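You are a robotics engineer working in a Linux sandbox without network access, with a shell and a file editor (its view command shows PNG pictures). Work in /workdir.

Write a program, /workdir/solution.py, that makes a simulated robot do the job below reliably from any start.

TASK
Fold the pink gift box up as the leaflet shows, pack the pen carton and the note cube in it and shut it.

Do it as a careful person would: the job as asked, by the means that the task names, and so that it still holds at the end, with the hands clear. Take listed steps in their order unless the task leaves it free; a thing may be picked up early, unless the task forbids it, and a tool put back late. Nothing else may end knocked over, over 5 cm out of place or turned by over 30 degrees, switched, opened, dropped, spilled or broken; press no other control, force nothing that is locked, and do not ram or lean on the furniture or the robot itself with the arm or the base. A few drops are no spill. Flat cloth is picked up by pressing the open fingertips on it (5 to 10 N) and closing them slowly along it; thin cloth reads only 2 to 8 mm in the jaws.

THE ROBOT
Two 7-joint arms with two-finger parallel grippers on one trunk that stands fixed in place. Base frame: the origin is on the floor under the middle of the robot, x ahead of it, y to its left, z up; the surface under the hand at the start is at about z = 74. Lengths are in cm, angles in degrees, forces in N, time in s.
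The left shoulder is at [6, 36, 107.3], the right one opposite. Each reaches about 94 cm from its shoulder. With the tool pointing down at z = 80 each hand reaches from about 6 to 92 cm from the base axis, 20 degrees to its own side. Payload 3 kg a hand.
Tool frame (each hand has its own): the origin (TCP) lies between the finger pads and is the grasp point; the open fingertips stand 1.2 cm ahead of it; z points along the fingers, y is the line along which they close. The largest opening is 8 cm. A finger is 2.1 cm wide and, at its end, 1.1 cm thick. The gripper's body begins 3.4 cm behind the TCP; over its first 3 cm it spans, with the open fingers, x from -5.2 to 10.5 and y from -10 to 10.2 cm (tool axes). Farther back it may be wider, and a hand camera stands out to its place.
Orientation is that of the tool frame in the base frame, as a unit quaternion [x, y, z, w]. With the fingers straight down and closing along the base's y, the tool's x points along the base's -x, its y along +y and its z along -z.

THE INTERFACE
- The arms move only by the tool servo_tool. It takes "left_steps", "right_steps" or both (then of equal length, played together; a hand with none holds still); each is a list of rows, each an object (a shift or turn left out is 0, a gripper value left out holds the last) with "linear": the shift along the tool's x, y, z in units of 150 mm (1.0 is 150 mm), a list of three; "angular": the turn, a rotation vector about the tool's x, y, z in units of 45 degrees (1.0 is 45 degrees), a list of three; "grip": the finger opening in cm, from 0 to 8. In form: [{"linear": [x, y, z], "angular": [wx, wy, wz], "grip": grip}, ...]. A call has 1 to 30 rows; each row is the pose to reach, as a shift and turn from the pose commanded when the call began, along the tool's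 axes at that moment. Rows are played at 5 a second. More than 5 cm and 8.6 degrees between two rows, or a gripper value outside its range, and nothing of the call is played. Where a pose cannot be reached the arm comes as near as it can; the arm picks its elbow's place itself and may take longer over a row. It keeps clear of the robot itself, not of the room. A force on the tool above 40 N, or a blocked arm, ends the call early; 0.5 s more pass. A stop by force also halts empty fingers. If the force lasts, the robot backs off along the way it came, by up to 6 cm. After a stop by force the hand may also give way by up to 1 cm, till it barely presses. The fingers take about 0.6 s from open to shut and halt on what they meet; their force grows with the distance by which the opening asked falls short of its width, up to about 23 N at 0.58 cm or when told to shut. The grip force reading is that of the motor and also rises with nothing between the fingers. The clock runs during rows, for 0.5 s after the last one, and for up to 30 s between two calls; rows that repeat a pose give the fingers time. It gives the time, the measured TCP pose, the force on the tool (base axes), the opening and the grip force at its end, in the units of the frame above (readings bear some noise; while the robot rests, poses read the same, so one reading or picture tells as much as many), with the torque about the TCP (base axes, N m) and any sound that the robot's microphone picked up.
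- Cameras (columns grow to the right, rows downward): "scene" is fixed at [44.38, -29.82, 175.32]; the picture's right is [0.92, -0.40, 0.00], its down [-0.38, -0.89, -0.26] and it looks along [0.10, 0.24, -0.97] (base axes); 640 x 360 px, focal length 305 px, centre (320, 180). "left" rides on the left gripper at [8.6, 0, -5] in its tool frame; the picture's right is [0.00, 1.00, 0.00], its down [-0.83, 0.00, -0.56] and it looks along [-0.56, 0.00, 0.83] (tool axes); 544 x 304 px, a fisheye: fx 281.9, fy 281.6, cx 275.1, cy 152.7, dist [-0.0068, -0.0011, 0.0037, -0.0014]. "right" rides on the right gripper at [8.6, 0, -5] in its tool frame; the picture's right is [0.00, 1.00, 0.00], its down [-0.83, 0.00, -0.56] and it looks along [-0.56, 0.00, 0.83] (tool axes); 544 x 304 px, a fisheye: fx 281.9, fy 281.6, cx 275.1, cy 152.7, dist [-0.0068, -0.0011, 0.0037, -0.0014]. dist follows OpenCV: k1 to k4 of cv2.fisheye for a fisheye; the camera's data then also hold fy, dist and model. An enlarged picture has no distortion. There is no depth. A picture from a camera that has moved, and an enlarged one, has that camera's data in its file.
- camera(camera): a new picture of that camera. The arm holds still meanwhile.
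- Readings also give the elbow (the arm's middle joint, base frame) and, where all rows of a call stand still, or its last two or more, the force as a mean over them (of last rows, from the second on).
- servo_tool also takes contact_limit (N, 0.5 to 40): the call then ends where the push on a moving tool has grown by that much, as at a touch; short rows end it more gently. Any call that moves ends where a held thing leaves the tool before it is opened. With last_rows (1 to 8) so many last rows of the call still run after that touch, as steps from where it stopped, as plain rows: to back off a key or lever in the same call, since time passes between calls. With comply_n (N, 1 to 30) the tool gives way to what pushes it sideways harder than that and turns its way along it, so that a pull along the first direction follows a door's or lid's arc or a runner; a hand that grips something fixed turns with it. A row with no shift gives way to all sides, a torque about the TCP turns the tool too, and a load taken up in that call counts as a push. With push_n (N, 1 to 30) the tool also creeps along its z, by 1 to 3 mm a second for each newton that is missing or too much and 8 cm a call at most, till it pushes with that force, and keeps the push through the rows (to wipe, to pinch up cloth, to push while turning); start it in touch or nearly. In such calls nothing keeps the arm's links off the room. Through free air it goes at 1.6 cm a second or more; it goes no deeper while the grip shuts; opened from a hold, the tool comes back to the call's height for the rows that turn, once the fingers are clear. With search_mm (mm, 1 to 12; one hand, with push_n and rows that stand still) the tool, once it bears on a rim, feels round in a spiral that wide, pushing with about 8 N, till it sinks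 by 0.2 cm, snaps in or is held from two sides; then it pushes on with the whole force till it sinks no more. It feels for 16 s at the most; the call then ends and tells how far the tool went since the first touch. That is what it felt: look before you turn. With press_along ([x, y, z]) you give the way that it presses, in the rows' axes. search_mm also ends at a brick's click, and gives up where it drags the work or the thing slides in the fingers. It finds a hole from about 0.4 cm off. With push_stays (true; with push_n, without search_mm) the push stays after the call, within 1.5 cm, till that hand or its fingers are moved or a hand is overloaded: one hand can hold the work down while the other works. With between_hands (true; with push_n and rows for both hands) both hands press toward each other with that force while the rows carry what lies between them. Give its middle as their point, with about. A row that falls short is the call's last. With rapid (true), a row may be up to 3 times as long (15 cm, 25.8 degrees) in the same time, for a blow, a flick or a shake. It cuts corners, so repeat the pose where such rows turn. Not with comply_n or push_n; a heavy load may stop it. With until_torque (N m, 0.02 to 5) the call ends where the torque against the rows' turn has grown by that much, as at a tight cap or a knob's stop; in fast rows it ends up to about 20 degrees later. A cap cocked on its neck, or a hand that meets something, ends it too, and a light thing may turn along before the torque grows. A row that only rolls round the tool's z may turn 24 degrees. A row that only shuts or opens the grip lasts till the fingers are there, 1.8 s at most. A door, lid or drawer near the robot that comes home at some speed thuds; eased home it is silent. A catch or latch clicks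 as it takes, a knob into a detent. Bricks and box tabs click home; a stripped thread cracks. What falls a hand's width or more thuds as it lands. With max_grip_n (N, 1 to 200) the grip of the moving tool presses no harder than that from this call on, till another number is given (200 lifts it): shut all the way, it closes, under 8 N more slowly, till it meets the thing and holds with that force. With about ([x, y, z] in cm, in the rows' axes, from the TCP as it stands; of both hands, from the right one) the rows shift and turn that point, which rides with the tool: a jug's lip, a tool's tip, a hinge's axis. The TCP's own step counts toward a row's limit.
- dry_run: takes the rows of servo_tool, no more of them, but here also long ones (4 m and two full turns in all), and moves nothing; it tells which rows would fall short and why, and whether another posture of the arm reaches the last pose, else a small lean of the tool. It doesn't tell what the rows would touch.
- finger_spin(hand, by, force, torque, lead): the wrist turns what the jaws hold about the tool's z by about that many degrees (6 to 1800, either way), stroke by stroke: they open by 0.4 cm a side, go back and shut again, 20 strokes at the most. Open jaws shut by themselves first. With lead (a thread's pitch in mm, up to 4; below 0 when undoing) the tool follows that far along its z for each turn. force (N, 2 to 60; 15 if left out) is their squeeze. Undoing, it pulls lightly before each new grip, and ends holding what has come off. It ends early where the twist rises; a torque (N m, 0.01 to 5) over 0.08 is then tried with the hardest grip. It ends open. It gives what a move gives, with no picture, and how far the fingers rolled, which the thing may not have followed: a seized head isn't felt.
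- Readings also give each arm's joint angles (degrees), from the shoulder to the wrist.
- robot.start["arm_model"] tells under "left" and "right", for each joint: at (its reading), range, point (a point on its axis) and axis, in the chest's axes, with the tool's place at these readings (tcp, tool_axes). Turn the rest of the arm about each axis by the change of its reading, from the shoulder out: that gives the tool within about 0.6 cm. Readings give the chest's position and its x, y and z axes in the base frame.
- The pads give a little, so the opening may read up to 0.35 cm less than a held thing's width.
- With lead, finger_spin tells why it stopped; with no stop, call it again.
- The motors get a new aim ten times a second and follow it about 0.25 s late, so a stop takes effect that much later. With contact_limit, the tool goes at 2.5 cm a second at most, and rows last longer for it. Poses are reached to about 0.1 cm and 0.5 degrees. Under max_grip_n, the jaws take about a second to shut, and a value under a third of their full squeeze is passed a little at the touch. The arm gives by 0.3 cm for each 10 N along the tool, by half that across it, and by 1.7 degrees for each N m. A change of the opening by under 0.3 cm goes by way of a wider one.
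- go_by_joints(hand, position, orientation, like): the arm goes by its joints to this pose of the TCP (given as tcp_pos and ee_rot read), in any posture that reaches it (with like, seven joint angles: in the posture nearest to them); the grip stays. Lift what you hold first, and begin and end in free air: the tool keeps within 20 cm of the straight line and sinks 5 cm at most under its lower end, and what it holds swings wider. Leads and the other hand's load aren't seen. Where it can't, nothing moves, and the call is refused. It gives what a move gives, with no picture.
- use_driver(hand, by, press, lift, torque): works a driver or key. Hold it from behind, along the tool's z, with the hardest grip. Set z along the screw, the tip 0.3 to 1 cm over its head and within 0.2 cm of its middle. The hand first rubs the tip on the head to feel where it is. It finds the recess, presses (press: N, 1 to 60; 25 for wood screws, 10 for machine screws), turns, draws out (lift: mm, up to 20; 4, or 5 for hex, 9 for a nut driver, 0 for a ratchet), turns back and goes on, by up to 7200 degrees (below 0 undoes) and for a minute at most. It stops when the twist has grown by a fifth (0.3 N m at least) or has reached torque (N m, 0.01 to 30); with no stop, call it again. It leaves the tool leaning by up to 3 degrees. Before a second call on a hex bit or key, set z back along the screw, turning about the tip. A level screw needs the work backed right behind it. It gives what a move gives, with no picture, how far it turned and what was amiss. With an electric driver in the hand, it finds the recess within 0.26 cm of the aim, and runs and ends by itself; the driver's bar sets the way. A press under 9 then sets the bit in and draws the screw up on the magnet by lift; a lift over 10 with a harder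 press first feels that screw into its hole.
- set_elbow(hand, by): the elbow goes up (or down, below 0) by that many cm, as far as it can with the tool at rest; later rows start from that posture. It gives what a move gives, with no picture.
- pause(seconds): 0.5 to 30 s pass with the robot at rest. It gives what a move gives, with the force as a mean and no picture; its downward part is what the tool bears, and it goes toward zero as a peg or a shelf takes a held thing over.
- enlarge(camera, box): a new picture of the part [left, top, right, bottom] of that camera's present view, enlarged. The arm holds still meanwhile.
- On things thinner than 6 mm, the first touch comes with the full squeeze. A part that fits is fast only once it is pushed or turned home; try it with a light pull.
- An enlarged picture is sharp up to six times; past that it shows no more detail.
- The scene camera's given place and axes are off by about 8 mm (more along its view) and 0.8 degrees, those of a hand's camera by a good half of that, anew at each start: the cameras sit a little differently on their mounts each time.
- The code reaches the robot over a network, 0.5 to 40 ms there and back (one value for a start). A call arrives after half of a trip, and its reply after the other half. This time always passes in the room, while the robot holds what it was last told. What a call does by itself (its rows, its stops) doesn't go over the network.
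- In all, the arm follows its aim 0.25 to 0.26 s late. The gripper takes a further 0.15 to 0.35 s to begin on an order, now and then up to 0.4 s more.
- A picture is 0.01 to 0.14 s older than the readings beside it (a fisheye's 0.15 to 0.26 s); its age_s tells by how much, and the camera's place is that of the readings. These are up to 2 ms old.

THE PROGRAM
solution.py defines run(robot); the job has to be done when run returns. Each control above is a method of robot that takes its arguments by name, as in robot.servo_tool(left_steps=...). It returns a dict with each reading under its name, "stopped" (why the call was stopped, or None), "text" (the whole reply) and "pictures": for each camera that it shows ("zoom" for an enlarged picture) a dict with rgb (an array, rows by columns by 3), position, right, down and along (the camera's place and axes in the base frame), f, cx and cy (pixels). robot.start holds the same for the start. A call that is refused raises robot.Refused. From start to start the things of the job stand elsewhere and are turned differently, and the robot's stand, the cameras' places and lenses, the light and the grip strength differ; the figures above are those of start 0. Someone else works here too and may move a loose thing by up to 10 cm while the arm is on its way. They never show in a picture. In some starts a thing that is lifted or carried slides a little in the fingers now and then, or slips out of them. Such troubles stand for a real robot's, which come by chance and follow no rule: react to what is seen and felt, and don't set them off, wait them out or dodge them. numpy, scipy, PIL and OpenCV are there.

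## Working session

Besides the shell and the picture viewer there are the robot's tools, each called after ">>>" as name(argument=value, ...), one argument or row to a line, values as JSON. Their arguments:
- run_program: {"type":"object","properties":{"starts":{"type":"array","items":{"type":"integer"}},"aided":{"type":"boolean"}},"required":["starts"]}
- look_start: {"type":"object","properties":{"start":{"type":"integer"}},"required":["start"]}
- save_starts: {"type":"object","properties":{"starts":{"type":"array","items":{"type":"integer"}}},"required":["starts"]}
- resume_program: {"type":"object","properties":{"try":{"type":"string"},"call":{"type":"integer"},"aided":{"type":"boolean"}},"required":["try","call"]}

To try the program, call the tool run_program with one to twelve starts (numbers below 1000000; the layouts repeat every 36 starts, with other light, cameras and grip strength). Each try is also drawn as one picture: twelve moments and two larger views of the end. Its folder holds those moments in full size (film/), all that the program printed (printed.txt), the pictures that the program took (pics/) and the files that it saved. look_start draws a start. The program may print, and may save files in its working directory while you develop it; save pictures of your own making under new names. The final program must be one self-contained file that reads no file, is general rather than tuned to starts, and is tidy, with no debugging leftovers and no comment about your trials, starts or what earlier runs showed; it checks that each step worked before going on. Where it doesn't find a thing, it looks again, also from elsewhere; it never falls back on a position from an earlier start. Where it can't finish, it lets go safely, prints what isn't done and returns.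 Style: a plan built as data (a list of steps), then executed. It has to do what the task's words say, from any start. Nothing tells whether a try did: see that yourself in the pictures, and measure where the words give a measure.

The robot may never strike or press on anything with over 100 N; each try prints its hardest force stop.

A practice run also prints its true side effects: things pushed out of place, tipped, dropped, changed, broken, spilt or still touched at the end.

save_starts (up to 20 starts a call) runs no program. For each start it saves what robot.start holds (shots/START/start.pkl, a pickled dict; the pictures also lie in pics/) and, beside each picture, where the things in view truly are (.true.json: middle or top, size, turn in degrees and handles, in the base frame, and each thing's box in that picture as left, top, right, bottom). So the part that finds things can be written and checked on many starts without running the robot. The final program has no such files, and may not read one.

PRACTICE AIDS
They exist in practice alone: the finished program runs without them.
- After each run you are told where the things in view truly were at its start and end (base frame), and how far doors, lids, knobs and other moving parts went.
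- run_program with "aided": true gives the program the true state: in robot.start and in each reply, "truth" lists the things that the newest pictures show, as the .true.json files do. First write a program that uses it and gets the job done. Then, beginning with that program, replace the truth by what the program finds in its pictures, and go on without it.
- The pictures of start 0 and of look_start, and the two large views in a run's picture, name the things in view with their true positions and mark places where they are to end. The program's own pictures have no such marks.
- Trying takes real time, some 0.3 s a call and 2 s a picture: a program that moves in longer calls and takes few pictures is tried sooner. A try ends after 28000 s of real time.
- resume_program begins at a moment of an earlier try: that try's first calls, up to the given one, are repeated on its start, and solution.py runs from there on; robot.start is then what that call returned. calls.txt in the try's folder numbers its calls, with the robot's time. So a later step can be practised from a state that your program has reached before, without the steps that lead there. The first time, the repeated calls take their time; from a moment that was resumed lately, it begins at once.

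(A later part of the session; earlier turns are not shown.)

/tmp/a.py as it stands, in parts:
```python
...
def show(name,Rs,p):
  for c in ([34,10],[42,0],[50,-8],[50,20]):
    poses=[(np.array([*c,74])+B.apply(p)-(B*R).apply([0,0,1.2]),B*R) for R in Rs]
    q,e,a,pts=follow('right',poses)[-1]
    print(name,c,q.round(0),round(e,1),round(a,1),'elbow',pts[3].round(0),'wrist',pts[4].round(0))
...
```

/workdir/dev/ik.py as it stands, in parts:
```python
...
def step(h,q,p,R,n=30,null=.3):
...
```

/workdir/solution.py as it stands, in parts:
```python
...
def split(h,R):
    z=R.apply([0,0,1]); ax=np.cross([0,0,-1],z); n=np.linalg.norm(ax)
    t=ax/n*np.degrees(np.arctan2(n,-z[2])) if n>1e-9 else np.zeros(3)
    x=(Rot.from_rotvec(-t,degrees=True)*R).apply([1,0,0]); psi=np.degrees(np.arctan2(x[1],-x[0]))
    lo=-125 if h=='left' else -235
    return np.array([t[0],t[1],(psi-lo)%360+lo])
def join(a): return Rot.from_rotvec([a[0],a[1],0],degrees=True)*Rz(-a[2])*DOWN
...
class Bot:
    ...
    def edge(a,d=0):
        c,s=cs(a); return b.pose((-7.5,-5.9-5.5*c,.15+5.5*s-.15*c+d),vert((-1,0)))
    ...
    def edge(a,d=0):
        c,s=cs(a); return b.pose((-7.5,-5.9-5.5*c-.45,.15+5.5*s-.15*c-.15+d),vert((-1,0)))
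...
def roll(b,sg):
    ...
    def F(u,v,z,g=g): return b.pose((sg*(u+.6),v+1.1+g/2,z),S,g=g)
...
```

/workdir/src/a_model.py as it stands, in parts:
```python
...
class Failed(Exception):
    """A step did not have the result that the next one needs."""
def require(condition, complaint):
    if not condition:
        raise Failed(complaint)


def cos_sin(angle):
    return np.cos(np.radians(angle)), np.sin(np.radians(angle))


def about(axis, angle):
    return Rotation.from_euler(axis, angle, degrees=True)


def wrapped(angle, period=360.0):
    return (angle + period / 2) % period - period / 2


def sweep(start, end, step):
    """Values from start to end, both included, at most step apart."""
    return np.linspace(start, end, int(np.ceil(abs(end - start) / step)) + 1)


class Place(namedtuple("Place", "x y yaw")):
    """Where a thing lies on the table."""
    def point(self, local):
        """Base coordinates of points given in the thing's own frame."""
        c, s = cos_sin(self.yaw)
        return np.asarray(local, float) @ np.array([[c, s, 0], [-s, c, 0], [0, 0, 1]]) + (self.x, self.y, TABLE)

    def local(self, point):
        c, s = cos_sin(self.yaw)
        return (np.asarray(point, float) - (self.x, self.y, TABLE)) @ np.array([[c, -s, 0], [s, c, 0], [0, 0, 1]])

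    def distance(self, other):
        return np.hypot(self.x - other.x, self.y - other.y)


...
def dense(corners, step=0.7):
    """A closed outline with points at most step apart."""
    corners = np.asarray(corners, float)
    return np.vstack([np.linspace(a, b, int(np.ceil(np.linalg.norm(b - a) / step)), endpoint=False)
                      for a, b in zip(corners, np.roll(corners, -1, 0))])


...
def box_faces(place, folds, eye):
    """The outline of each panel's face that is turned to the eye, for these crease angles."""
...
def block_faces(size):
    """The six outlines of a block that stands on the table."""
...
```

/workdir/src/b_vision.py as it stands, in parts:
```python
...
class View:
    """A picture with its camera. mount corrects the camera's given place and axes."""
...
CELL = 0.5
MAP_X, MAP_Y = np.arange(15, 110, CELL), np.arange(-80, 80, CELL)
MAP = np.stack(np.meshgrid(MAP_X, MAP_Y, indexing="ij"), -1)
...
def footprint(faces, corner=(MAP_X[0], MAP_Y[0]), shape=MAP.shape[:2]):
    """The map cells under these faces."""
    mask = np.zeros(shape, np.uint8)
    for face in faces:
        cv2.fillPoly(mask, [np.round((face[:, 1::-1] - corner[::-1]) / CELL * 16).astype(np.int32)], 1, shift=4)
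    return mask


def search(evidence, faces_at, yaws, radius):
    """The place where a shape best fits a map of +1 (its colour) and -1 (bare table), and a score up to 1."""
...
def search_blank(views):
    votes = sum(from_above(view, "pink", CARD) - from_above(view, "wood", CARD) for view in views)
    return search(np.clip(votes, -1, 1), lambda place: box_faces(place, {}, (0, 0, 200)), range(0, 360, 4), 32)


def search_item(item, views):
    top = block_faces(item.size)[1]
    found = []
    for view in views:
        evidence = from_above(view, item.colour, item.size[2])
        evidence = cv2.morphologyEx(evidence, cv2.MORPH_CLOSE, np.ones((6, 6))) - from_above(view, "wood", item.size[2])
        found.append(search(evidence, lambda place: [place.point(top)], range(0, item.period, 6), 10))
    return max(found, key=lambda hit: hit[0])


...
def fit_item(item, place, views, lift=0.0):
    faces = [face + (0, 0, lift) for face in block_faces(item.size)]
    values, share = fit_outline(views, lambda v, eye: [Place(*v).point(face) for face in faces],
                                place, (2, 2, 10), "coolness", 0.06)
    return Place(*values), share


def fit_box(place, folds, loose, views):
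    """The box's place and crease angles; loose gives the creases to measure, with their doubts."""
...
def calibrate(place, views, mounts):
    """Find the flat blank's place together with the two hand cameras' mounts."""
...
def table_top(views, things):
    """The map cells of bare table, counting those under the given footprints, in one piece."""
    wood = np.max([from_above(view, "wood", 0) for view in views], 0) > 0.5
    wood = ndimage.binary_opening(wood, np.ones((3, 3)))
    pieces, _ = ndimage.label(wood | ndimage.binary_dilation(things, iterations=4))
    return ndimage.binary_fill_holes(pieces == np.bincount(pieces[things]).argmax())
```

```bash
cd /workdir && cat > src/c_arms.py <<'E'


# ---------------------------------------------------------------- moving

Way = namedtuple("Way", "tip turn grip", defaults=(None, None, None))
Way.__doc__ = "A place for the fingertips, an orientation and an opening; what is left out stays."
STILL = Way()
TIP = np.array([0, 0, 1.2])
DOWN = Rotation.from_quat([0, 1, 0, 0])
SHOULDER = {LEFT: np.array([6.0, 36.0]), RIGHT: np.array([6.0, -36.0])}
EASY_REACH, HAND_LENGTH = 74.0, 22.0


def hand_axes(fingers, camera):
    """The orientation with the fingers along one direction and the camera on the side of the other."""
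    z = np.array(fingers, float) / np.linalg.norm(fingers)
    y = np.cross(z, camera) / np.linalg.norm(np.cross(z, camera))
    return Rotation.from_matrix(np.stack([np.cross(y, z), y, z], 1))


def upright(u, v):
    return hand_axes((0, 0, -1), (u, v, 0))


def from_side(side, pitch):
    c, s = cos_sin(pitch)
    return hand_axes((-side * c, 0, -s), (0, 0, 1))


def from_front(pitch):
    c, s = cos_sin(pitch)
    return hand_axes((0, c, -s), (0, 1, 0))


def along_wall(side, angle, lean=0.0):
    """Jaws astride a front wall that stands at this angle, with the camera out to one side."""
    c, s = cos_sin(angle)
    return hand_axes((0, c, -s), (side, 0, 0)) * about("y", -lean)


FACING = upright(0, -1)


def tilt_and_roll(side, turn):
    """An orientation as a tilt from straight down and a roll that lies within the wrist's range."""
    fingers = turn.apply([0, 0, 1])
    axis = np.cross([0, 0, -1], fingers)
    tilt = axis / (np.linalg.norm(axis) + 1e-12) * np.degrees(np.arctan2(np.linalg.norm(axis), -fingers[2]))
    camera = (Rotation.from_rotvec(-tilt, degrees=True) * turn).apply([1, 0, 0])
    return np.array([*tilt[:2], wrapped(np.degrees(np.arctan2(-side * camera[1], -camera[0])) - 55) + 55])


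def orientation(side, values):
    return Rotation.from_rotvec([*values[:2], 0], degrees=True) * about("z", side * values[2]) * DOWN


def reaching(side, point):
    """The tilt that keeps the wrist within easy reach while the fingertips are at this point."""
    out = np.asarray(point)[:2] - SHOULDER[side]
    angle = np.arcsin(np.clip((np.linalg.norm(out) - EASY_REACH) / HAND_LENGTH, 0, 0.6))
    return Rotation.from_rotvec(np.array([out[1], -out[0], 0]) / np.linalg.norm(out) * angle)


class Arms:
    """Turns paths of Ways into rows, and keeps track of what each hand was last told."""

    def __init__(self, robot):
        self.robot, self.reading = robot, robot.start
        self.aim = {side: self.pose(side) for side in SIDES}

    def pose(self, side):
        turn = Rotation.from_quat(self.reading[NAME[side] + "_ee_rot"])
        return Way(np.array(self.reading[NAME[side] + "_tcp_pos"]) + turn.apply(TIP), turn)

    def gap(self, side):
        return self.reading[NAME[side] + "_finger_gap"]

    def force(self, side):
        return np.array(self.reading[NAME[side] + "_contact_force"])

    def shifted(self, side, shift, grip=None):
        return Way(self.aim[side].tip + shift, None, grip)

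    def rows(self, side, path, speed):
        tip, turn, _ = self.aim[side]
        rows = []
        for way in path:
            next_tip, next_turn = (tip if way.tip is None else way.tip), (turn if way.turn is None else way.turn)
            start, end = tilt_and_roll(side, turn), tilt_and_roll(side, next_turn)
            swing = np.linalg.norm(end[:2] - start[:2]) * 0.4 + np.linalg.norm(end - start)
            count = max(1, int(np.ceil(max(np.linalg.norm(next_tip - tip) / speed, swing / 8.4) - 1e-6)))
            rows += [Way(tip + (next_tip - tip) * part, orientation(side, start + (end - start) * part), way.grip)
                     for part in np.arange(1, count + 1) / count]
            tip, turn = next_tip, next_turn
        return rows

    def steps(self, side, rows):
        tip, turn, _ = self.aim[side]
        steps = []
        for row in rows:
            shift = row.tip - row.turn.apply(TIP) - tip + turn.apply(TIP)
            steps.append({"linear": (turn.inv().apply(shift) / 15).tolist(),
                          "angular": ((turn.inv() * row.turn).as_rotvec(degrees=True) / 45).tolist()})
            if row.grip is not None:
                steps[-1]["grip"] = float(np.clip(row.grip, 0, 8))
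        return steps

    def together(self, paths, speed=4.5, **options):
        """Play a path for each hand, at most speed cm a row. Tells whether the paths were played to their end."""
        rows = {side: self.rows(side, path, speed) for side, path in paths.items()}
        count = max(map(len, rows.values()))
        rows = {side: own + own[-1:] * (count - len(own)) for side, own in rows.items()}
        for first in range(0, count, 30):
            chunk = {side: own[first:first + 30] for side, own in rows.items()}
            self.reading = self.robot.servo_tool(
                **{NAME[side] + "_steps": self.steps(side, own) for side, own in chunk.items()}, **options)
            stop = self.reading["stopped"] or ""
            short = "short by" in self.reading["text"] or "as far as the arm can" in self.reading["text"]
            self.aim.update({side: self.pose(side) if stop or short else own[-1] for side, own in chunk.items()})
            require(not short, "a pose is out of the arm's reach")
            require(not stop or "as much as was asked" in stop or "left the tool" in stop, "the hand was blocked")
            if stop:
                return False
        return True

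    def move(self, side, *path, speed=4.5, **options):
        return self.together({side: list(path)}, speed, **options)

    def settle(self, paths, speed=4.5):
        """Play paths that end in free air, and go on from where the hands then truly are."""
        self.together({side: [*path, STILL, STILL] for side, path in paths.items()}, speed)
        for side in paths:
            self.aim[side] = Way(self.pose(side).tip, self.aim[side].turn)

    def stage(self, side, *path, speed=4.5):
        self.settle({side: path}, speed)

    def grip(self, side, opening):
        """Open or shut the jaws and give the opening that they reach."""
        if not self.move(side, *[Way(grip=opening)] * 3):
            self.move(side, *[Way(grip=opening)] * 3)
        return self.gap(side)

    def wait(self, seconds):
        self.reading = self.robot.pause(seconds=seconds)
E
cat > src/d_job.py <<'E'


# ---------------------------------------------------------------- what is known of the scene

ROOM = Place(0.0, 0.0, SQUARE)
OVERHANG = 8.4
HAND_OUTLINES = [dense([(-x0, -y, 0), (x1, -y, 0), (x1, y, 0), (-x0, y, 0)], 3)
                 for x0, x1, y in ((2.5, 2.5, 10.3), (5.5, 11, 2), (5, 5, 5))]


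class Job:
    def __init__(self, robot):
        self.robot, self.arms = robot, Arms(robot)
        self.mounts = {LEFT: np.zeros(6), RIGHT: np.zeros(6), "scene": np.zeros(6)}
        self.box, self.folds = None, {}
        self.items = {}
        self.table = self.furniture = None
        self.edge_place = self.flat_place = self.work_place = None

    def at(self, u, v, z, turn=None, grip=None, frame=None):
        """A Way given in the box frame."""
        frame = frame or self.box
        return Way(frame.point((u, v, z)), turn and about("z", frame.yaw) * turn, grip)

    def look(self, camera):
        name = NAME.get(camera, camera)
        return View(self.robot.camera(camera=name)["pictures"][name], self.mounts[camera])

    def look_with_both(self):
        return [self.look(side) for side in SIDES]

    def overview(self, x, y, height, spread, outward):
        """Pictures from both hands, held high on either side of a spot."""
        self.arms.settle({side: [self.at(side * spread - y, x, height, upright(side, 0) if outward else FACING, 8, ROOM)]
                          for side in SIDES})
        return self.look_with_both()

    def locate_blank(self, views):
        place, _, share = fit_box(self.box, {}, {}, views)
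        if share < 0.6:
            score, place = search_blank(views + [self.look("scene")])
            place, _, share = fit_box(place, {}, {}, views)
        require(share > 0.5, "the flat box is not in sight")
        self.box = place


def first_gap(line, coordinates):
    """The coordinate at which a line of map cells first leaves the table."""
    return coordinates[np.argmin(np.append(line[:-1], False))]


def survey(job):
    """Find the blank, the two things and the free part of the table, and calibrate the hand cameras."""
    views = [View(job.robot.start["pictures"][NAME.get(camera, camera)], mount) for camera, mount in job.mounts.items()]
    for x, y in ((38, 0), (50, 12), (50, -12)):
        first = job.overview(x, y, 36, 24, outward=False)
        views += first + [job.look("scene")]
        score, job.box = search_blank(views)
        if score > 0.6:
            break
    require(score > 0.6, "the flat box is not in sight")
    x, y, _ = job.box.point((0, 4, 0))
    second = job.overview(min(x, 62), np.clip(y, -10, 15), 28, 23, outward=True)
    views += second
    job.box = search_blank(second)[1]
    job.box, share = calibrate(job.box, first + second, job.mounts)
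    require(share > 0.6, "the flat box does not match its pattern")

    blank = footprint(box_faces(job.box, {}, (0, 0, 200))) > 0
    job.table = table_top(views, blank)
    row, column = np.searchsorted(MAP_X, x), np.searchsorted(MAP_Y, y)
    own = table_top(second, blank)
    front = np.median([first_gap(own[row::-1, c], MAP_X[row::-1]) for c in range(column - 50, column + 50)]) + CELL / 2
    rows = np.flatnonzero((MAP_X > front + 8) & (MAP_X < front + 32))
    left = np.median([first_gap(job.table[r, column:], MAP_Y[column:]) for r in rows])
    right = np.percentile([first_gap(job.table[r, column::-1], MAP_Y[column::-1]) for r in rows], 70)
    middle = min(max(0.0, right + 51), left - 36)
    back = np.percentile([first_gap(job.table[row:, c], MAP_X[row:]) for c in np.flatnonzero(abs(MAP_Y - middle) < 14)], 30)
    job.furniture = ~job.table & (MAP[..., 0] > front + 6) & (MAP[..., 1] < left - 4)
    job.furniture = ndimage.binary_opening(job.furniture, np.ones((5, 5)))
    job.edge_place = Place(front + OVERHANG, middle, SQUARE)
    job.flat_place = Place(max(front + OVERHANG, min(47.0, back - 36)), middle, SQUARE)
    job.work_place = Place(max(front + OVERHANG, min(50.0, back - 29)), middle, SQUARE)
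    for item in ITEMS:
        job.items[item] = find_item(job, item, views)


# ---------------------------------------------------------------- the pen carton and the note cube

def find_item(job, item, views):
    """Search these pictures for the item; failing that, look again from other places."""
    for x, y in ((None, None), (45, -item.hand * 12), (62, -item.hand * 12), (50, item.hand * 8)):
        if x is not None:
            views = job.overview(x, y, 36, 24, outward=False) + [job.look("scene")]
        score, place = search_item(item, views, job.table)
        if score > 0.5:
            return place
    raise Failed(f"the {item.name} is not in sight")


def grasp_turn(job, item, place, roll, lean):
    """Of the ways to straddle the item, the one clear of the furniture and nearest to the given roll."""
    furniture = ndimage.binary_dilation(job.furniture, iterations=4)

    def cost(heading):
        own = tilt_and_roll(item.hand, upright(*cos_sin(heading)))[2]
        body = footprint([Place(place.x, place.y, heading).point(outline) for outline in HAND_OUTLINES])
        return abs(own - roll) + 1000 * (not -80 < own < 200) + 3 * (furniture & (body > 0)).sum()

    heading = min(place.yaw + np.arange(0, 360, item.period), key=cost)
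    return upright(*cos_sin(heading)) * about("y", -lean)


def needed_lean(job, item, place, roll):
    """How far the hand must lean about its closing line to reach the item."""
    turn = grasp_turn(job, item, place, roll, 0)
    out = np.array([place.x, place.y]) - SHOULDER[item.hand]
    share = -turn.apply([1, 0, 0])[:2] @ out / np.linalg.norm(out)
    lacking = max(0.0, np.linalg.norm(out) - EASY_REACH) / HAND_LENGTH
    return np.sign(share) * np.degrees(np.arcsin(min(0.55, lacking / max(abs(share), 0.3))))


def holding(job, item):
    return abs(job.arms.gap(item.hand) - item.size[1] + 0.1) < 0.45


def hover_over(job, item, roll, lean):
    """Bring the open hand over the item, following it if it has been moved."""
    arms, side = job.arms, item.hand
    for _ in range(5):
        place = job.items[item]
        tilt = max(lean, needed_lean(job, item, place, roll), key=abs)
        turn = grasp_turn(job, item, place, roll, tilt)
        above = Way(place.point((0, 0, 1)) - 12 * turn.apply([0, 0, 1]), turn, 8)
        arms.stage(side, Way(np.append(above.tip[:2], max(above.tip[2], arms.aim[side].tip[2])), turn, 8), above)
        view = job.look(side)
        score, seen = search_item(item, [view], job.table)
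        seen, share = fit_item(item, seen, [view])
        if score < 0.5 or share < 0.4:
            job.items[item] = find_item(job, item, [view, job.look("scene")])
            continue
        job.items[item] = seen
        if seen.distance(place) < 2.5 and abs(wrapped(seen.yaw - place.yaw, item.period)) < 15:
            return about("z", wrapped(seen.yaw - place.yaw, item.period)) * turn, tilt
    raise Failed(f"the {item.name} cannot be made out")


def pick_up(job, item, roll, lean=0.0):
    """Grasp the item across its middle and lift it a little. Gives the hand's lean."""
    arms, side = job.arms, item.hand
    for _ in range(4):
        turn, tilt = hover_over(job, item, roll, lean)
        place, depth = job.items[item], item.size[2] - 0.95
        arms.move(side, Way(place.point((0, 0, 4.5)), turn))
        if arms.move(side, Way(place.point((0, 0, depth))), speed=1.5, contact_limit=8):
            arms.grip(side, 0)
            if holding(job, item) and arms.move(side, Way(place.point((0, 0, 4.5))), speed=2) and holding(job, item):
                return tilt
        arms.grip(side, 8)
        arms.move(side, arms.shifted(side, (0, 0, 10)))
    raise Failed(f"the {item.name} cannot be picked up")


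def free_spot(job, item, taken):
    """Where the item can wait, off the taken cells: where it lies, or else the nearest such place."""
    now, work = job.items[item], job.work_place
    room = ndimage.distance_transform_edt(~job.furniture) * CELL
    handy = (room > 11) & (item.hand * (work.y - MAP[..., 1]) > 21)
    handy &= np.linalg.norm(MAP - SHOULDER[item.hand], axis=-1) < EASY_REACH + 2
    outline = block_faces(item.size)[0]
    cell = np.searchsorted(MAP_X, now.x), np.searchsorted(MAP_Y, now.y)
    if handy[cell] and not (taken & (footprint([now.point(outline)]) > 0)).any():
        return now
    barred = ndimage.binary_dilation(taken, iterations=2) | ~ndimage.binary_erosion(job.table, iterations=2)
    spots = []
    for yaw in (0, 90):
        shape = footprint([Place(0, 0, yaw).point(outline)], (-8, -8), (33, 33))
        free = handy & (cv2.dilate(barred.astype(np.uint8), shape) == 0)
        spots += [Place(x, y, yaw) for x, y in MAP[free]]
    require(spots, f"there is no room for the {item.name}")
    return min(spots, key=lambda spot: spot.distance(now) + 0.15 * (spot.x + 20 * (spot.yaw != 0)))


def taken_cells(job):
    """The cells that the blank and the low-reaching hands will pass over."""
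    places = cage_path(job) + [job.work_place]
    faces = [face for place in places for face in box_faces(place, {}, (0, 0, 200))]
    lanes = (abs(MAP[..., 1] - job.work_place.y) < 40) & (MAP[..., 0] < job.work_place.x + 13)
    return ndimage.binary_dilation(footprint(faces) > 0, iterations=4) | lanes


def set_aside(job, item):
    """Move the item out of the way of the folding, unless it already is."""
    arms, side = job.arms, item.hand
    for _ in range(4):
        spot = free_spot(job, item, taken_cells(job))
        if spot is job.items[item]:
            return
        lean = pick_up(job, item, 20)
        turn = grasp_turn(job, item, spot, tilt_and_roll(side, arms.aim[side].turn)[2], lean)
        if arms.move(side, Way(spot.point((0, 0, 4)), turn), speed=3) and holding(job, item):
            arms.move(side, Way(spot.point((0, 0, item.size[2] - 0.9))), speed=1, contact_limit=6)
        arms.grip(side, 8)
        arms.stage(side, arms.shifted(side, (0, 0, 14)))
        view = job.look(side)
        job.items[item] = fit_item(item, find_item(job, item, [view]), [view])[0]
        if job.items[item].distance(spot) < 1.2:
            return
    raise Failed(f"the {item.name} cannot be set aside")


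# ---------------------------------------------------------------- bringing the blank to the table's edge

CAGES = {
    0: {LEFT: (-12.8, 12.65), RIGHT: (12.8, 12.65)},
    51: {LEFT: (-16.5, -7.5), RIGHT: (9.9, 23.6)},
    -51: {LEFT: (-9.9, 23.6), RIGHT: (16.5, -7.5)},
}
BLANK_MIDDLE = np.array([0, 5.0, 0])


def cage_notches(job):
    """The two notches of the outline for the fingertips, chosen so that the hands stay side by side."""
    turn = wrapped(job.box.yaw - SQUARE)
    return CAGES[0 if abs(turn) < 65 else -51 * np.sign(turn)]


def cage_path(job):
    """The blank's places on its way: to a spot where it can turn, round, and to the edge."""
    def centred(middle, yaw):
        return Place(*(middle - Place(0, 0, yaw).point(BLANK_MIDDLE))[:2], yaw)

    yaws = sweep(SQUARE + wrapped(job.box.yaw - SQUARE), SQUARE, 2.0)
    start, end = job.box.point(BLANK_MIDDLE), job.edge_place.point(BLANK_MIDDLE)
    nearest = min(centred(end, yaw).point((*notch, 0))[0] for yaw in yaws for notch in cage_notches(job).values())
    pivot = end + (max(0.0, job.edge_place.x - OVERHANG + 2 - nearest), 0, 0)

    def straight(a, b, yaw):
        return [centred(a + (b - a) * part, yaw) for part in sweep(0, 1, 0.8 / (np.linalg.norm(b - a) + 0.01))]

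    return straight(start, pivot, yaws[0]) + [centred(pivot, yaw) for yaw in yaws] + straight(pivot, end, SQUARE)


def in_notch(job, side, place, height):
    tip = place.point((*cage_notches(job)[side], height))
    turn = reaching(side, tip) * DOWN
    return Way(tip + (0, 0, 1.08 * abs(turn.as_matrix()[2, :2]).sum()), turn, 0)


def slide_to_edge(job):
    """With a fingertip in each of two notches, turn the blank square and slide its front wall over the edge."""
    arms, target = job.arms, job.edge_place
    for _ in range(7):
        before = job.box
        arms.together({side: [Way(np.append(in_notch(job, side, before, 0).tip[:2], TABLE + 18), DOWN)]
                       for side in SIDES if arms.aim[side].tip[2] > TABLE + 20} or {LEFT: [STILL]})
        arms.settle({side: [in_notch(job, side, before, 14)] for side in SIDES})
        job.locate_blank(job.look_with_both())
        if abs(job.box.x - target.x) < 0.9 and abs(job.box.y - target.y) < 2 and abs(wrapped(job.box.yaw - SQUARE)) < 3:
            return
        if job.box.distance(before) > 2 or cage_notches(job) is not cage_notches(job):
            continue
        arms.settle({side: [in_notch(job, side, job.box, 1.5)] for side in SIDES})
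        landed = arms.together({side: [in_notch(job, side, job.box, 0.03), STILL] for side in SIDES}, 0.4, contact_limit=7)
        if landed:
            path = cage_path(job)
            arms.together({side: [in_notch(job, side, place, 0.03) for place in path] for side in SIDES})
            job.box = path[-1]
        arms.together({side: [arms.shifted(side, (0, 0, 5))] for side in SIDES}, 2)
    raise Failed("the flat box cannot be slid to the table's edge")
E
python3 - <<'E'
import re
p='/workdir/src/b_vision.py'; s=open(p).read()
s=s.replace('''def search_item(item, views):
    top = block_faces(item.size)[1]
''','''def search_item(item, views, table):
    top = block_faces(item.size)[1]
    near = ndimage.binary_dilation(table, iterations=12)
''').replace("found.append(search(evidence, ","found.append(search(evidence * near, ")
open(p,'w').write(s)
p='/workdir/src/d_job.py'; s=open(p).read()
s=s.replace(" or cage_notches(job) is not cage_notches(job)","")
open(p,'w').write(s)
E
cat > src/z_plan.py <<'E'


# ---------------------------------------------------------------- the plan

PLAN = [
    ("look over the table", survey),
    ("set the pen carton aside", set_aside, PEN),
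    ("set the note cube aside", set_aside, CUBE),
    ("slide the flat box to the table's edge", slide_to_edge),
]


def run(robot):
    job = Job(robot)
    for number, (title, step, *details) in enumerate(PLAN):
        try:
            step(job, *details)
        except (Failed, robot.Refused) as trouble:
            print(f"Could not {title}: {trouble}.")
            print("Not done:", "; ".join(entry[0] for entry in PLAN[number:]))
            return
    print("The box is folded, packed and shut.")
E
cat > dev/tail.py <<'E'

# ======== DEV TAIL
import pickle,traceback,time as _t
np.set_printoptions(precision=2,suppress=True,linewidth=220)
def log(*a): print(*a,file=open('log.txt','a'))
class Spy:
    def __init__(s,r,n0=0): s.r=r; s.start=r.start; s.Refused=r.Refused; s.n=n0; s.T={}; s.seen=[]; s.job=None; s.note(r.start); s.verbose=True; s.t=0
    def note(s,r):
        t=r.get('truth')
        if t:
            if isinstance(t,dict): t=t.get('things',[])
            s.seen=[]
            for x in t:
                n=x['name'].replace('pink gift box ','').replace('pink gift box','box'); s.T[n]=x; s.seen.append(n)
    def __getattr__(s,name):
        f=getattr(s.r,name)
        def call(**k):
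            r=f(**k); s.n+=1; s.note(r); s.t=r.get('time_s',s.t)
            if name in('servo_tool','go_by_joints','set_elbow'):
                msg=[l[:150] for l in r['text'].split('\n') if not l.startswith(('time_s','left_','right_','chest','left joints','right joints','stops so far'))]
                msg=['TOUCH' if 'as much as was asked' in m else m for m in msg]
                B=s.job.box or ROOM; o=[]
                for h in ('left','right'):
                    if h+'_steps' in k or k.get('hand')==h:
                        R=Rotation.from_quat(r[h+'_ee_rot']); F=about('z',-B.yaw).apply(r[h+'_contact_force'])
                        o.append(f"{h[0]}{B.local(np.array(r[h+'_tcp_pos'])+R.apply(TIP)).round(1)}"+(f" F{F.round()}" if np.linalg.norm(F)>2.5 else '')+f" g{r[h+'_finger_gap']}"+(f" J{np.round(r[h+'_joint angles']).astype(int)}" if msg and msg!=['TOUCH'] else ''))
                log('!' if msg and msg!=['TOUCH'] else ' ',f'#{s.n}',*o,*msg,s.angles())
            return r
        return call
    def angles(s,full=False):
        A={''.join(w[0] for w in n.split()):round(s.T[n]['now']) for n in sorted(s.seen) if 'now' in s.T[n]}
        old=s.__dict__.setdefault('old',{}); d={k:v for k,v in A.items() if abs(v-old.get(k,0))>(-1 if full and v else 1)}; old.update(d)
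        b=s.T.get('box'); bb=b and (b['centre'][0],b['centre'][1],b['yaw'],b['tilt']); out=''
        if bb and (full or np.abs(np.subtract(bb,s.__dict__.get('ob',(0,0,0,0)))).max()>.25): s.ob=bb; out='box%s '%(bb,)
        return out+' '.join(f'{k}={v}' for k,v in d.items())
def _wrap(name,show):
    f=globals()[name]
    def g(*a,**k):
        r=f(*a,**k); log('   ',name,show(a,r)); return r
    globals()[name]=g
def _err(p,n,per=360):
    t=SPY.T.get(n)
    return np.array(p).round(1) if not t else f"{np.array(p).round(1)} err {np.array([p.x-t['centre'][0],p.y-t['centre'][1],wrapped(p.yaw-t['yaw'],per)]).round(1)}"
_wrap('fit_box',lambda a,r:f"{_err(r[0],'box')} share {r[2]:.2f} { {k:round(r[1][k]) for k in a[2]} }")
_wrap('calibrate',lambda a,r:f"{_err(r[0],'box')} share {r[1]:.2f} {a[2][LEFT]} {a[2][RIGHT]}")
_wrap('fit_item',lambda a,r:f"{_err(r[0],a[0].name,a[0].period)} share {r[1]:.2f}")
_wrap('search_item',lambda a,r:f"{a[0].name} {_err(r[1],a[0].name,a[0].period)} score {r[0]:.2f}")
def dev(robot,first=0,last=None,state=None,n0=0,plan=None):
    global SPY
    SPY=Spy(robot,n0); job=SPY.job=Job(SPY)
    if state: job.__dict__.update(state)
    for number,(title,step,*d) in list(enumerate(plan or PLAN))[first:last]:
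        pickle.dump({k:v for k,v in job.__dict__.items() if k not in('robot','arms')}|{'aim':job.arms.aim},open(f'state_{SPY.n}.pkl','wb')) if 0 else None
        S={k:v for k,v in job.__dict__.items() if k not in('robot','arms','table','furniture')}
        with open(f'state_{SPY.n}.txt','w') as f:
            with np.printoptions(precision=4): f.write(repr(S).replace('np.float64','float').replace('array(','np.array('))
        if job.table is not None: np.savez_compressed('maps.npz',table=job.table,furniture=job.furniture)
        log(f'== {number} {title} after call {SPY.n} t={SPY.t}',SPY.angles(True))
        try: step(job,*d)
        except Exception as e:
            log('FAILED',number,title,repr(e),traceback.format_exc()[-700:] if not isinstance(e,Failed) else ''); print('FAILED',title,e); break
        if step is survey: log('   places',np.array([job.edge_place,job.flat_place,job.work_place])[:,:2].round(1).tolist())
    else: log('== END',SPY.n,SPY.t,SPY.angles(True))
    return job
E
cat > dev/b.sh <<'E'
#!/bin/bash
# build solution.py = src/* + dev tail + stdin ; "final" = no tail
cd /workdir
if [ "$1" = final ]; then cat src/*.py > solution.py; else cat src/*.py dev/tail.py - > solution.py; fi
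python3 -m py_compile solution.py
E
chmod +x dev/b.sh; echo "def run(robot): dev(robot)" | dev/b.sh
```

```text
(no output)
```

>>> run_program(
  starts=[0,4,26],
  aided=true,
)

```text
start 0: the program ran to its end; ended at 63 s after 39 calls; force stops 1, the hardest at 40 N; side effects: desk set right dust is still touched; desk set right back ear is still touched; picture: runs/053_start0/film.png
truly, at the start (base frame, cm): pink gift box middle [61.7, -3.5, 74.1], turned -118.0 degrees; pen carton middle [63.6, 27.4, 74.8], turned -48.0 degrees; pink gift box inside top [62.0, -3.7, 74.3], turned -118.0 degrees; note cube middle [65.5, -44.6, 75.2], turned 3.0 degrees; pink gift box right inner wall middle [52.8, -20.0, 74.1], turned to 0.0 degrees (shut 90.0, open 0.0); pink gift box right wall top middle [54.2, -17.3, 74.1], turned to 0.0 degrees (shut 90.0, open 0.0); pink gift box right outer wall middle [55.7, -14.6, 74.1], turned to -0.0 degrees (shut 90.0, open 0.0); pink gift box right back ear middle [63.4, -18.2, 74.1], turned to 0.0 degrees (shut 90.0, open 0.0); pink gift box right front ear middle [48.4, -10.1, 74.1], turned to -0.0 degrees (shut 90.0, open 0.0); pink gift box right lid wing middle [71.8, -21.1, 74.1], turned to 0.0 degrees (shut 90.0, open 0.0); pink gift box left inner wall middle [70.6, 13.0, 74.1], turned to 0.0 degrees (shut 90.0, open 0.0); pink gift box left wall top middle [69.1, 10.3, 74.1], turned to 0.0 degrees (shut 90.0, open 0.0); pink gift box back wall middle [69.3, -7.6, 74.1], turned to -0.0 degrees (shut 90.0, open 0.0); pink gift box left front ear middle [59.9, 11.2, 74.1], turned to -0.0 degrees (shut 90.0, open 0.0); pink gift box left outer wall middle [67.7, 7.6, 74.1], turned to -0.0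 degrees (shut 90.0, open 0.0); pink gift box front wall middle [54.1, 0.6, 74.1], turned to 0.0 degrees (shut 90.0, open 0.0)
truly, at the end (base frame, cm): pink gift box middle [60.3, -1.7, 74.2], turned -119.0 degrees; pen carton middle [79.6, 27.0, 74.8], turned 0.0 degrees; pink gift box inside top [60.7, -1.9, 74.3], turned -119.0 degrees; note cube middle [65.5, -44.6, 75.2], turned 3.0 degrees; pink gift box left back ear middle [73.6, 4.7, 74.2], turned to 0.0 degrees (shut 90.0, open 0.0); pink gift box right back ear middle [62.0, -16.4, 74.2], turned to 0.0 degrees (shut 90.0, open 0.0); pink gift box right lid wing middle [70.3, -19.5, 74.2], turned to -0.0 degrees (shut 90.0, open 0.0); pink gift box left lid wing middle [80.7, -0.7, 74.2], turned to 0.0 degrees (shut 90.0, open 0.0); pink gift box left outer wall middle [66.4, 9.3, 74.2], turned to 0.0 degrees (shut 90.0, open 0.0); pink gift box left wall top middle [67.9, 12.0, 74.2], turned to 0.0 degrees (shut 90.0, open 0.0); pink gift box right outer wall middle [54.3, -12.8, 74.2], turned to 0.0 degrees (shut 90.0, open 0.0); pink gift box back wall middle [67.9, -5.9, 74.2], turned to -0.0 degrees (shut 90.0, open 0.0); pink gift box right wall top middle [52.8, -15.5, 74.2], turned to 0.0 degrees (shut 90.0, open 0.0); pink gift box left inner wall middle [69.4, 14.7, 74.2], turned to 0.0 degrees (shut 90.0, open 0.0); pink gift box lid middle [75.4, -10.0, 74.2], turned to 0.0 degrees (shut 90.0, open 0.0); pink gift box right inner wall middle [51.3, -18.1, 74.2], turned to -0.0 degrees (shut 90.0, open 0.0)
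truly, parts that move: pink gift box right inner wall turns from 90 (shut) to 0 (open) degrees: 0 at the start, 0 to 0 on the way, -0 at the end; pink gift box right wall top turns from 90 (shut) to 0 (open) degrees: 0 at the start, 0 to 0 on the way, 0 at the end; pink gift box right outer wall turns from 90 (shut) to 0 (open) degrees: -0 at the start, -0 to -0 on the way, 0 at the end; pink gift box right back ear turns from 90 (shut) to 0 (open) degrees: 0 at the start, 0 to 0 on the way, 0 at the end; pink gift box right front ear turns from 90 (shut) to 0 (open) degrees: -0 at the start, -0 to -0 on the way, -0 at the end; pink gift box right lid wing turns from 90 (shut) to 0 (open) degrees: 0 at the start, 0 to 0 on the way, -0 at the end; pink gift box left inner wall turns from 90 (shut) to 0 (open) degrees: 0 at the start, 0 to 0 on the way, 0 at the end; pink gift box left wall top turns from 90 (shut) to 0 (open) degrees: 0 at the start, 0 to 0 on the way, 0 at the end
FAILED slide the flat box to the table's edge the hand was blocked

start 4: the program ran to its end; ended at 71 s after 43 calls; force stops 1, the hardest at 40 N; side effects: desk set flap is still touched; picture: runs/053_start4/film.png
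truly, at the start (base frame, cm): pink gift box middle [67.8, 17.1, 74.1], turned 177.0 degrees; pen carton middle [55.9, 41.4, 74.8], turned 96.0 degrees; pink gift box inside top [67.8, 16.7, 74.3], turned 177.0 degrees; note cube middle [50.7, -26.1, 75.2], turned -34.0 degrees; pink gift box tuck flap middle [66.4, -8.1, 74.1], turned to -0.0 degrees (shut 90.0, open 0.0); pink gift box lid middle [66.8, 0.0, 74.1], turned to -0.0 degrees (shut 90.0, open 0.0); pink gift box right lid wing middle [56.1, 0.4, 74.1], turned to 0.0 degrees (shut 90.0, open 0.0); pink gift box right front ear middle [56.2, 26.3, 74.1], turned to -0.0 degrees (shut 90.0, open 0.0); pink gift box left lid wing middle [77.5, -0.8, 74.1], turned to 0.0 degrees (shut 90.0, open 0.0); pink gift box back wall middle [67.3, 8.4, 74.1], turned to -0.0 degrees (shut 90.0, open 0.0); pink gift box right inner wall middle [49.1, 18.1, 74.1], turned to 0.0 degrees (shut 90.0, open 0.0); pink gift box right wall top middle [52.1, 18.0, 74.1], turned to 0.0 degrees (shut 90.0, open 0.0); pink gift box right back ear middle [55.2, 9.3, 74.1], turned to 0.0 degrees (shut 90.0, open 0.0); pink gift box right outer wall middle [55.2, 17.8, 74.1], turned to -0.0 degrees (shut 90.0, open 0.0); pink gift box left back ear middle [79.4, 7.9, 74.1], turned to 0.0 degrees (shut 90.0, open 0.0); pink gift box front wall middle [68.3, 25.7, 74.1], turned to 0.0 degrees (shut 90.0, open 0.0)
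truly, at the end (base frame, cm): pink gift box middle [58.8, 6.2, 74.2], turned 179.0 degrees; pen carton middle [56.2, 43.0, 74.8], turned 180.0 degrees; pink gift box inside top [58.8, 5.8, 74.3], turned 179.0 degrees; note cube middle [49.2, -43.7, 75.2], turned 1.0 degrees; pink gift box left front ear middle [71.0, 14.5, 74.2], turned to 0.0 degrees (shut 90.0, open 0.0); pink gift box left wall top middle [74.5, 5.9, 74.2], turned to 0.1 degrees (shut 90.0, open 0.0); pink gift box left inner wall middle [77.5, 5.9, 74.2], turned to 0.0 degrees (shut 90.0, open 0.0); pink gift box left outer wall middle [71.4, 6.0, 74.2], turned to -0.1 degrees (shut 90.0, open 0.0); pink gift box right lid wing middle [47.8, -10.9, 74.2], turned to 0.1 degrees (shut 90.0, open 0.0); pink gift box tuck flap middle [58.4, -19.1, 74.2], turned to -0.0 degrees (shut 90.0, open 0.0); pink gift box lid middle [58.6, -10.9, 74.2], turned to 0.0 degrees (shut 90.0, open 0.0); pink gift box left back ear middle [70.8, -2.5, 74.2], turned to 0.0 degrees (shut 90.0, open 0.0); pink gift box front wall middle [59.0, 14.8, 74.2], turned to 0.0 degrees (shut 90.0, open 0.0); pink gift box right back ear middle [46.6, -2.1, 74.2], turned to 0.0 degrees (shut 90.0, open 0.0); pink gift box back wall middle [58.7, -2.5, 74.2], turned to -0.0 degrees (shut 90.0, open 0.0); pink gift box left lid wing middle [69.3, -11.3, 74.2], turned to 0.0 degrees (shut 90.0, open 0.0)
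truly, parts that move: pink gift box tuck flap turns from 90 (shut) to 0 (open) degrees: -0 at the start, -0 to 0.1 on the way, -0 at the end; pink gift box lid turns from 90 (shut) to 0 (open) degrees: -0 at the start, -0 to -0 on the way, 0 at the end; pink gift box right lid wing turns from 90 (shut) to 0 (open) degrees: 0 at the start, 0 to 0.1 on the way, 0.1 at the end; pink gift box right front ear turns from 90 (shut) to 0 (open) degrees: -0 at the start, -0 to -0 on the way, -0 at the end; pink gift box left lid wing turns from 90 (shut) to 0 (open) degrees: 0 at the start, 0 to 0 on the way, 0 at the end; pink gift box back wall turns from 90 (shut) to 0 (open) degrees: -0 at the start, -0 to -0 on the way, -0 at the end; pink gift box right inner wall turns from 90 (shut) to 0 (open) degrees: 0 at the start, 0 to 0 on the way, 0 at the end; pink gift box right wall top turns from 90 (shut) to 0 (open) degrees: 0 at the start, 0 to 0 on the way, 0 at the end
FAILED slide the flat box to the table's edge the hand was blocked

start 26: the program ran to its end; ended at 61 s after 36 calls; force stops 1, the hardest at 56 N; side effects: desk set left inner is still touched; picture: runs/053_start26/film.png
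truly, at the start (base frame, cm): pink gift box middle [59.4, 6.9, 74.1], turned 140.0 degrees; pen carton middle [58.6, 30.9, 74.8], turned -163.0 degrees; pink gift box inside top [59.1, 6.6, 74.3], turned 140.0 degrees; note cube middle [59.0, -22.6, 75.2], turned 39.0 degrees; pink gift box right front ear middle [55.6, 21.2, 74.1], turned to -0.0 degrees (shut 90.0, open 0.0); pink gift box left lid wing middle [56.5, -13.2, 74.1], turned to 0.0 degrees (shut 90.0, open 0.0); pink gift box right inner wall middle [45.1, 18.9, 74.1], turned to 0.0 degrees (shut 90.0, open 0.0); pink gift box right wall top middle [47.4, 17.0, 74.1], turned to 0.0 degrees (shut 90.0, open 0.0); pink gift box right outer wall middle [49.7, 15.0, 74.1], turned to -0.0 degrees (shut 90.0, open 0.0); pink gift box lid middle [48.4, -6.2, 74.1], turned to -0.0 degrees (shut 90.0, open 0.0); pink gift box left back ear middle [63.2, -7.4, 74.1], turned to 0.0 degrees (shut 90.0, open 0.0); pink gift box tuck flap middle [43.2, -12.5, 74.1], turned to -0.0 degrees (shut 90.0, open 0.0); pink gift box back wall middle [53.8, 0.3, 74.1], turned to -0.0 degrees (shut 90.0, open 0.0); pink gift box front wall middle [64.9, 13.5, 74.1], turned to 0.0 degrees (shut 90.0, open 0.0); pink gift box left outer wall middle [69.1, -1.2, 74.1], turned to -0.0 degrees (shut 90.0, open 0.0); pink gift box left wall top middle [71.4, -3.2, 74.1], turned to 0.0 degrees (shut 90.0, open 0.0)
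truly, at the end (base frame, cm): pink gift box middle [60.7, 7.2, 74.2], turned 143.0 degrees; pen carton middle [78.6, 30.8, 74.8], turned 179.0 degrees; pink gift box inside top [60.4, 6.8, 74.3], turned 143.0 degrees; note cube middle [66.3, -29.3, 75.2], turned 0.0 degrees; pink gift box left inner wall middle [75.7, -4.1, 74.2], turned to 0.0 degrees (shut 90.0, open 0.0); pink gift box right lid wing middle [41.8, -0.3, 74.2], turned to 0.0 degrees (shut 90.0, open 0.0); pink gift box left wall top middle [73.3, -2.2, 74.2], turned to -0.0 degrees (shut 90.0, open 0.0); pink gift box left front ear middle [75.5, 6.7, 74.2], turned to 0.0 degrees (shut 90.0, open 0.0); pink gift box left outer wall middle [70.8, -0.4, 74.2], turned to -0.0 degrees (shut 90.0, open 0.0); pink gift box tuck flap middle [45.6, -13.1, 74.2], turned to 0.0 degrees (shut 90.0, open 0.0); pink gift box lid middle [50.4, -6.6, 74.2], turned to -0.0 degrees (shut 90.0, open 0.0); pink gift box right back ear middle [45.9, 7.6, 74.2], turned to 0.0 degrees (shut 90.0, open 0.0); pink gift box left back ear middle [65.3, -6.9, 74.2], turned to 0.0 degrees (shut 90.0, open 0.0); leaflet middle [95.2, -7.0, 87.3], turned -95.0 degrees; pink gift box back wall middle [55.5, 0.2, 74.2], turned to -0.0 degrees (shut 90.0, open 0.0); pink gift box front wall middle [65.8, 14.1, 74.2], turned to 0.0 degrees (shut 90.0, open 0.0)
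truly, parts that move: pink gift box right front ear turns from 90 (shut) to 0 (open) degrees: -0 at the start, -0 to -0 on the way, -0 at the end; pink gift box left lid wing turns from 90 (shut) to 0 (open) degrees: 0 at the start, 0 to 0 on the way, 0 at the end; pink gift box right inner wall turns from 90 (shut) to 0 (open) degrees: 0 at the start, 0 to 0 on the way, 0 at the end; pink gift box right wall top turns from 90 (shut) to 0 (open) degrees: 0 at the start, 0 to 0 on the way, 0 at the end; pink gift box right outer wall turns from 90 (shut) to 0 (open) degrees: -0 at the start, -0 to -0 on the way, -0 at the end; pink gift box lid turns from 90 (shut) to 0 (open) degrees: -0 at the start, -0 to -0 on the way, -0 at the end; pink gift box left back ear turns from 90 (shut) to 0 (open) degrees: 0 at the start, 0 to 0 on the way, 0 at the end; pink gift box tuck flap turns from 90 (shut) to 0 (open) degrees: -0 at the start, -0 to -0 on the way, 0 at the end
FAILED slide the flat box to the table's edge the hand was blocked
```

```bash
cd /workdir; for d in $(ls -d runs/* | tail -3); do echo $d; cut -c1-200 $d/log.txt | grep -v '^  #' ; done
```

```text
runs/053_start0
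== 0 look over the table after call 0 t=0 box(61.7, -3.5, -118.0, 0) 
    calibrate [  61.5   -3.6 -118.5] err [-0.2 -0.1 -0.5] share 0.94 [ 0.04  0.49  0.37  0.23  0.2  -0.2 ] [ 0.23  0.17  1.47  0.4  -0.3   0.53]
    search_item pen carton [ 63.5  27.5 132. ] err [-0.1  0.1  0. ] score 0.85
    search_item note cube [ 63. -45.   0.] err [-2.5 -0.4 -3. ] score 0.84
   places [[57.6, 0.0], [57.6, 0.0], [57.6, 0.0]]
== 1 set the pen carton aside after call 7 t=7.1 box(61.7, -3.5, -118.0, 0) 
    search_item pen carton [ 63.5  27.5 132. ] err [-0.1  0.1  0. ] score 0.75
    fit_item [ 63.5  27.1 132. ] err [-0.1 -0.3 -0. ] share 0.95
! #14 l[-35.7   1.    4.2] g0.01 J[ 18  56 -16  75  17  51  -2] stopped in row 6 (left hand): the held thing left the tool; the commanded pose is now the measured one 
    search_item pen carton [ 74.5  27.5 162. ] err [ 0.1  0.1 -3. ] score 0.49
    search_item pen carton [ 74.   27.5 162. ] err [-0.4  0.1 -3. ] score 0.77
    fit_item [ 74.5  27.2 164.9] err [ 0.1 -0.2 -0.1] share 0.99
    search_item pen carton [ 74.5  27.5 162. ] err [ 0.1  0.1 -3. ] score 0.73
    fit_item [ 74.4  27.1 164.7] err [-0.  -0.3 -0.3] share 0.97
    search_item pen carton [80. 27.  0.] err [0.4 0.  0. ] score 0.76
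    fit_item [79.6 26.7  0. ] err [ 0.  -0.3  0. ] share 0.98
== 2 set the note cube aside after call 32 t=52.3 box(61.7, -3.5, -118.0, 0) 
== 3 slide the flat box to the table's edge after call 32 t=52.3 box(61.7, -3.5, -118.0, 0) 
    fit_box [  61.6   -3.5 -118.5] err [-0.1  0.  -0.5] share 0.65 {}
! #39 l[-14.3  10.1   0.4] g0.02 J[ 32  63 -10  72  14  36  17] r[11.3 10.4  0. ] g0.0 J[ 15  42   1 109  -2  29  18] stopped in row 7 (right hand): the force on the tool passed its limit at 40 N (the
FAILED 3 slide the flat box to the table's edge Failed('the hand was blocked') 
runs/053_start26
== 0 look over the table after call 0 t=0 box(59.4, 6.9, 140.0, 0) 
    calibrate [ 59.4   6.8 139.8] err [ 0.  -0.1 -0.2] share 0.98 [ 0.14  0.28 -0.16  0.8  -0.4   0.13] [ 0.47 -0.53  0.35  0.17 -0.27  0.09]
    search_item pen carton [59. 31. 18.] err [0.4 0.1 1. ] score 0.88
    search_item note cube [ 59. -22.  36.] err [ 0.   0.6 -3. ] score 0.76
   places [[47.6, 0.0], [47.6, 0.0], [50.0, 0.0]]
== 1 set the pen carton aside after call 7 t=6.8 box(59.4, 6.9, 140.0, 0) 
    search_item pen carton [59. 31. 18.] err [0.4 0.1 1. ] score 0.78
    fit_item [58.8 31.  16.5] err [ 0.2  0.1 -0.5] share 0.99
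    search_item pen carton [79. 31.  0.] err [0.4 0.2 1. ] score 0.87
    fit_item [79.1 30.8 -1.7] err [ 0.5 -0.  -0.7] share 0.88
== 2 set the note cube aside after call 18 t=33.8 box(59.4, 6.9, 140.0, 0) 
    search_item note cube [ 59.  -22.5  36. ] err [ 0.   0.1 -3. ] score 0.75
    fit_item [ 59.1 -22.4  38.6] err [ 0.1  0.2 -0.4] share 0.70
    search_item note cube [ 66.5 -29.    0. ] err [0.2 0.3 0. ] score 0.79
    fit_item [ 66.5 -29.1   0.4] err [0.2 0.2 0.4] share 0.72
== 3 slide the flat box to the table's edge after call 29 t=50.8 box(59.4, 6.9, 140.0, 0) 
    fit_box [ 59.4   7.  139.9] err [-0.   0.1 -0.1] share 0.62 {}
! #36 l[-20.4  -8.1   0.7] g0.01 J[25 67  2 66 -2 25 27] r[ 7.7 23.3 -0.1] F[1. 6. 1.] g0.3 J[ 46  26  -2 144  11  11  33] stopped in row 8 (right hand): the force on the tool passed its limit at 56 N
FAILED 3 slide the flat box to the table's edge Failed('the hand was blocked') 
runs/053_start4
== 0 look over the table after call 0 t=0 box(67.8, 17.1, 177.0, 0) 
    calibrate [ 67.8  17.  176.6] err [-0.  -0.1 -0.4] share 0.95 [ 0.01  0.4  -0.02  0.27 -0.4   0.03] [ 0.07  0.58  0.6  -0.61  0.24 -0.22]
    search_item pen carton [56.5 42.  96. ] err [0.6 0.6 0. ] score 0.84
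    search_item note cube [ 51.5 -26.5  54. ] err [ 0.8 -0.4 -2. ] score 0.78
   places [[52.9, 0.0], [52.9, 0.0], [52.9, 0.0]]
== 1 set the pen carton aside after call 7 t=7.1 box(67.8, 17.1, 177.0, 0) 
    search_item pen carton [56.  41.5 96. ] err [0.1 0.1 0. ] score 0.76
    fit_item [56.  41.1 95.6] err [ 0.1 -0.3 -0.4] share 0.89
    search_item pen carton [56.5 43.   0. ] err [0.3 0.  0. ] score 0.78
    fit_item [56.4 43.1 -0.5] err [ 0.2  0.1 -0.5] share 0.97
== 2 set the note cube aside after call 18 t=33.9 box(67.8, 17.1, 177.0, 0) 
    search_item note cube [ 51. -26.  54.] err [ 0.3  0.1 -2. ] score 0.72
    fit_item [ 50.7 -26.   55. ] err [ 0.   0.1 -1. ] share 0.61
    search_item note cube [ 49.5 -43.5   0. ] err [ 0.3  0.2 -1. ] score 0.79
    fit_item [ 49.  -43.6   0.4] err [-0.2  0.1 -0.6] share 0.59
== 3 slide the flat box to the table's edge after call 29 t=50.0 box(67.8, 17.1, 177.0, 0) 
    fit_box [ 68.1  17.1 177.2] err [0.3 0.  0.2] share 0.72 {}
    fit_box [ 68.1  17.1 177.2] err [0.3 0.  0.2] share 0.74 {}
! #43 l[-7.5  4.1  0. ] g0.0 J[ 34  61 -21  75  25  48   7] r[17.2 36.8  0. ] g1.41 J[ 15  27   5 141 -10  12  30] stopped in row 25 (right hand): the force on the tool passed its limit at 40 N (the r
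FAILED 3 slide the flat box to the table's edge Failed('the hand was blocked') 
```

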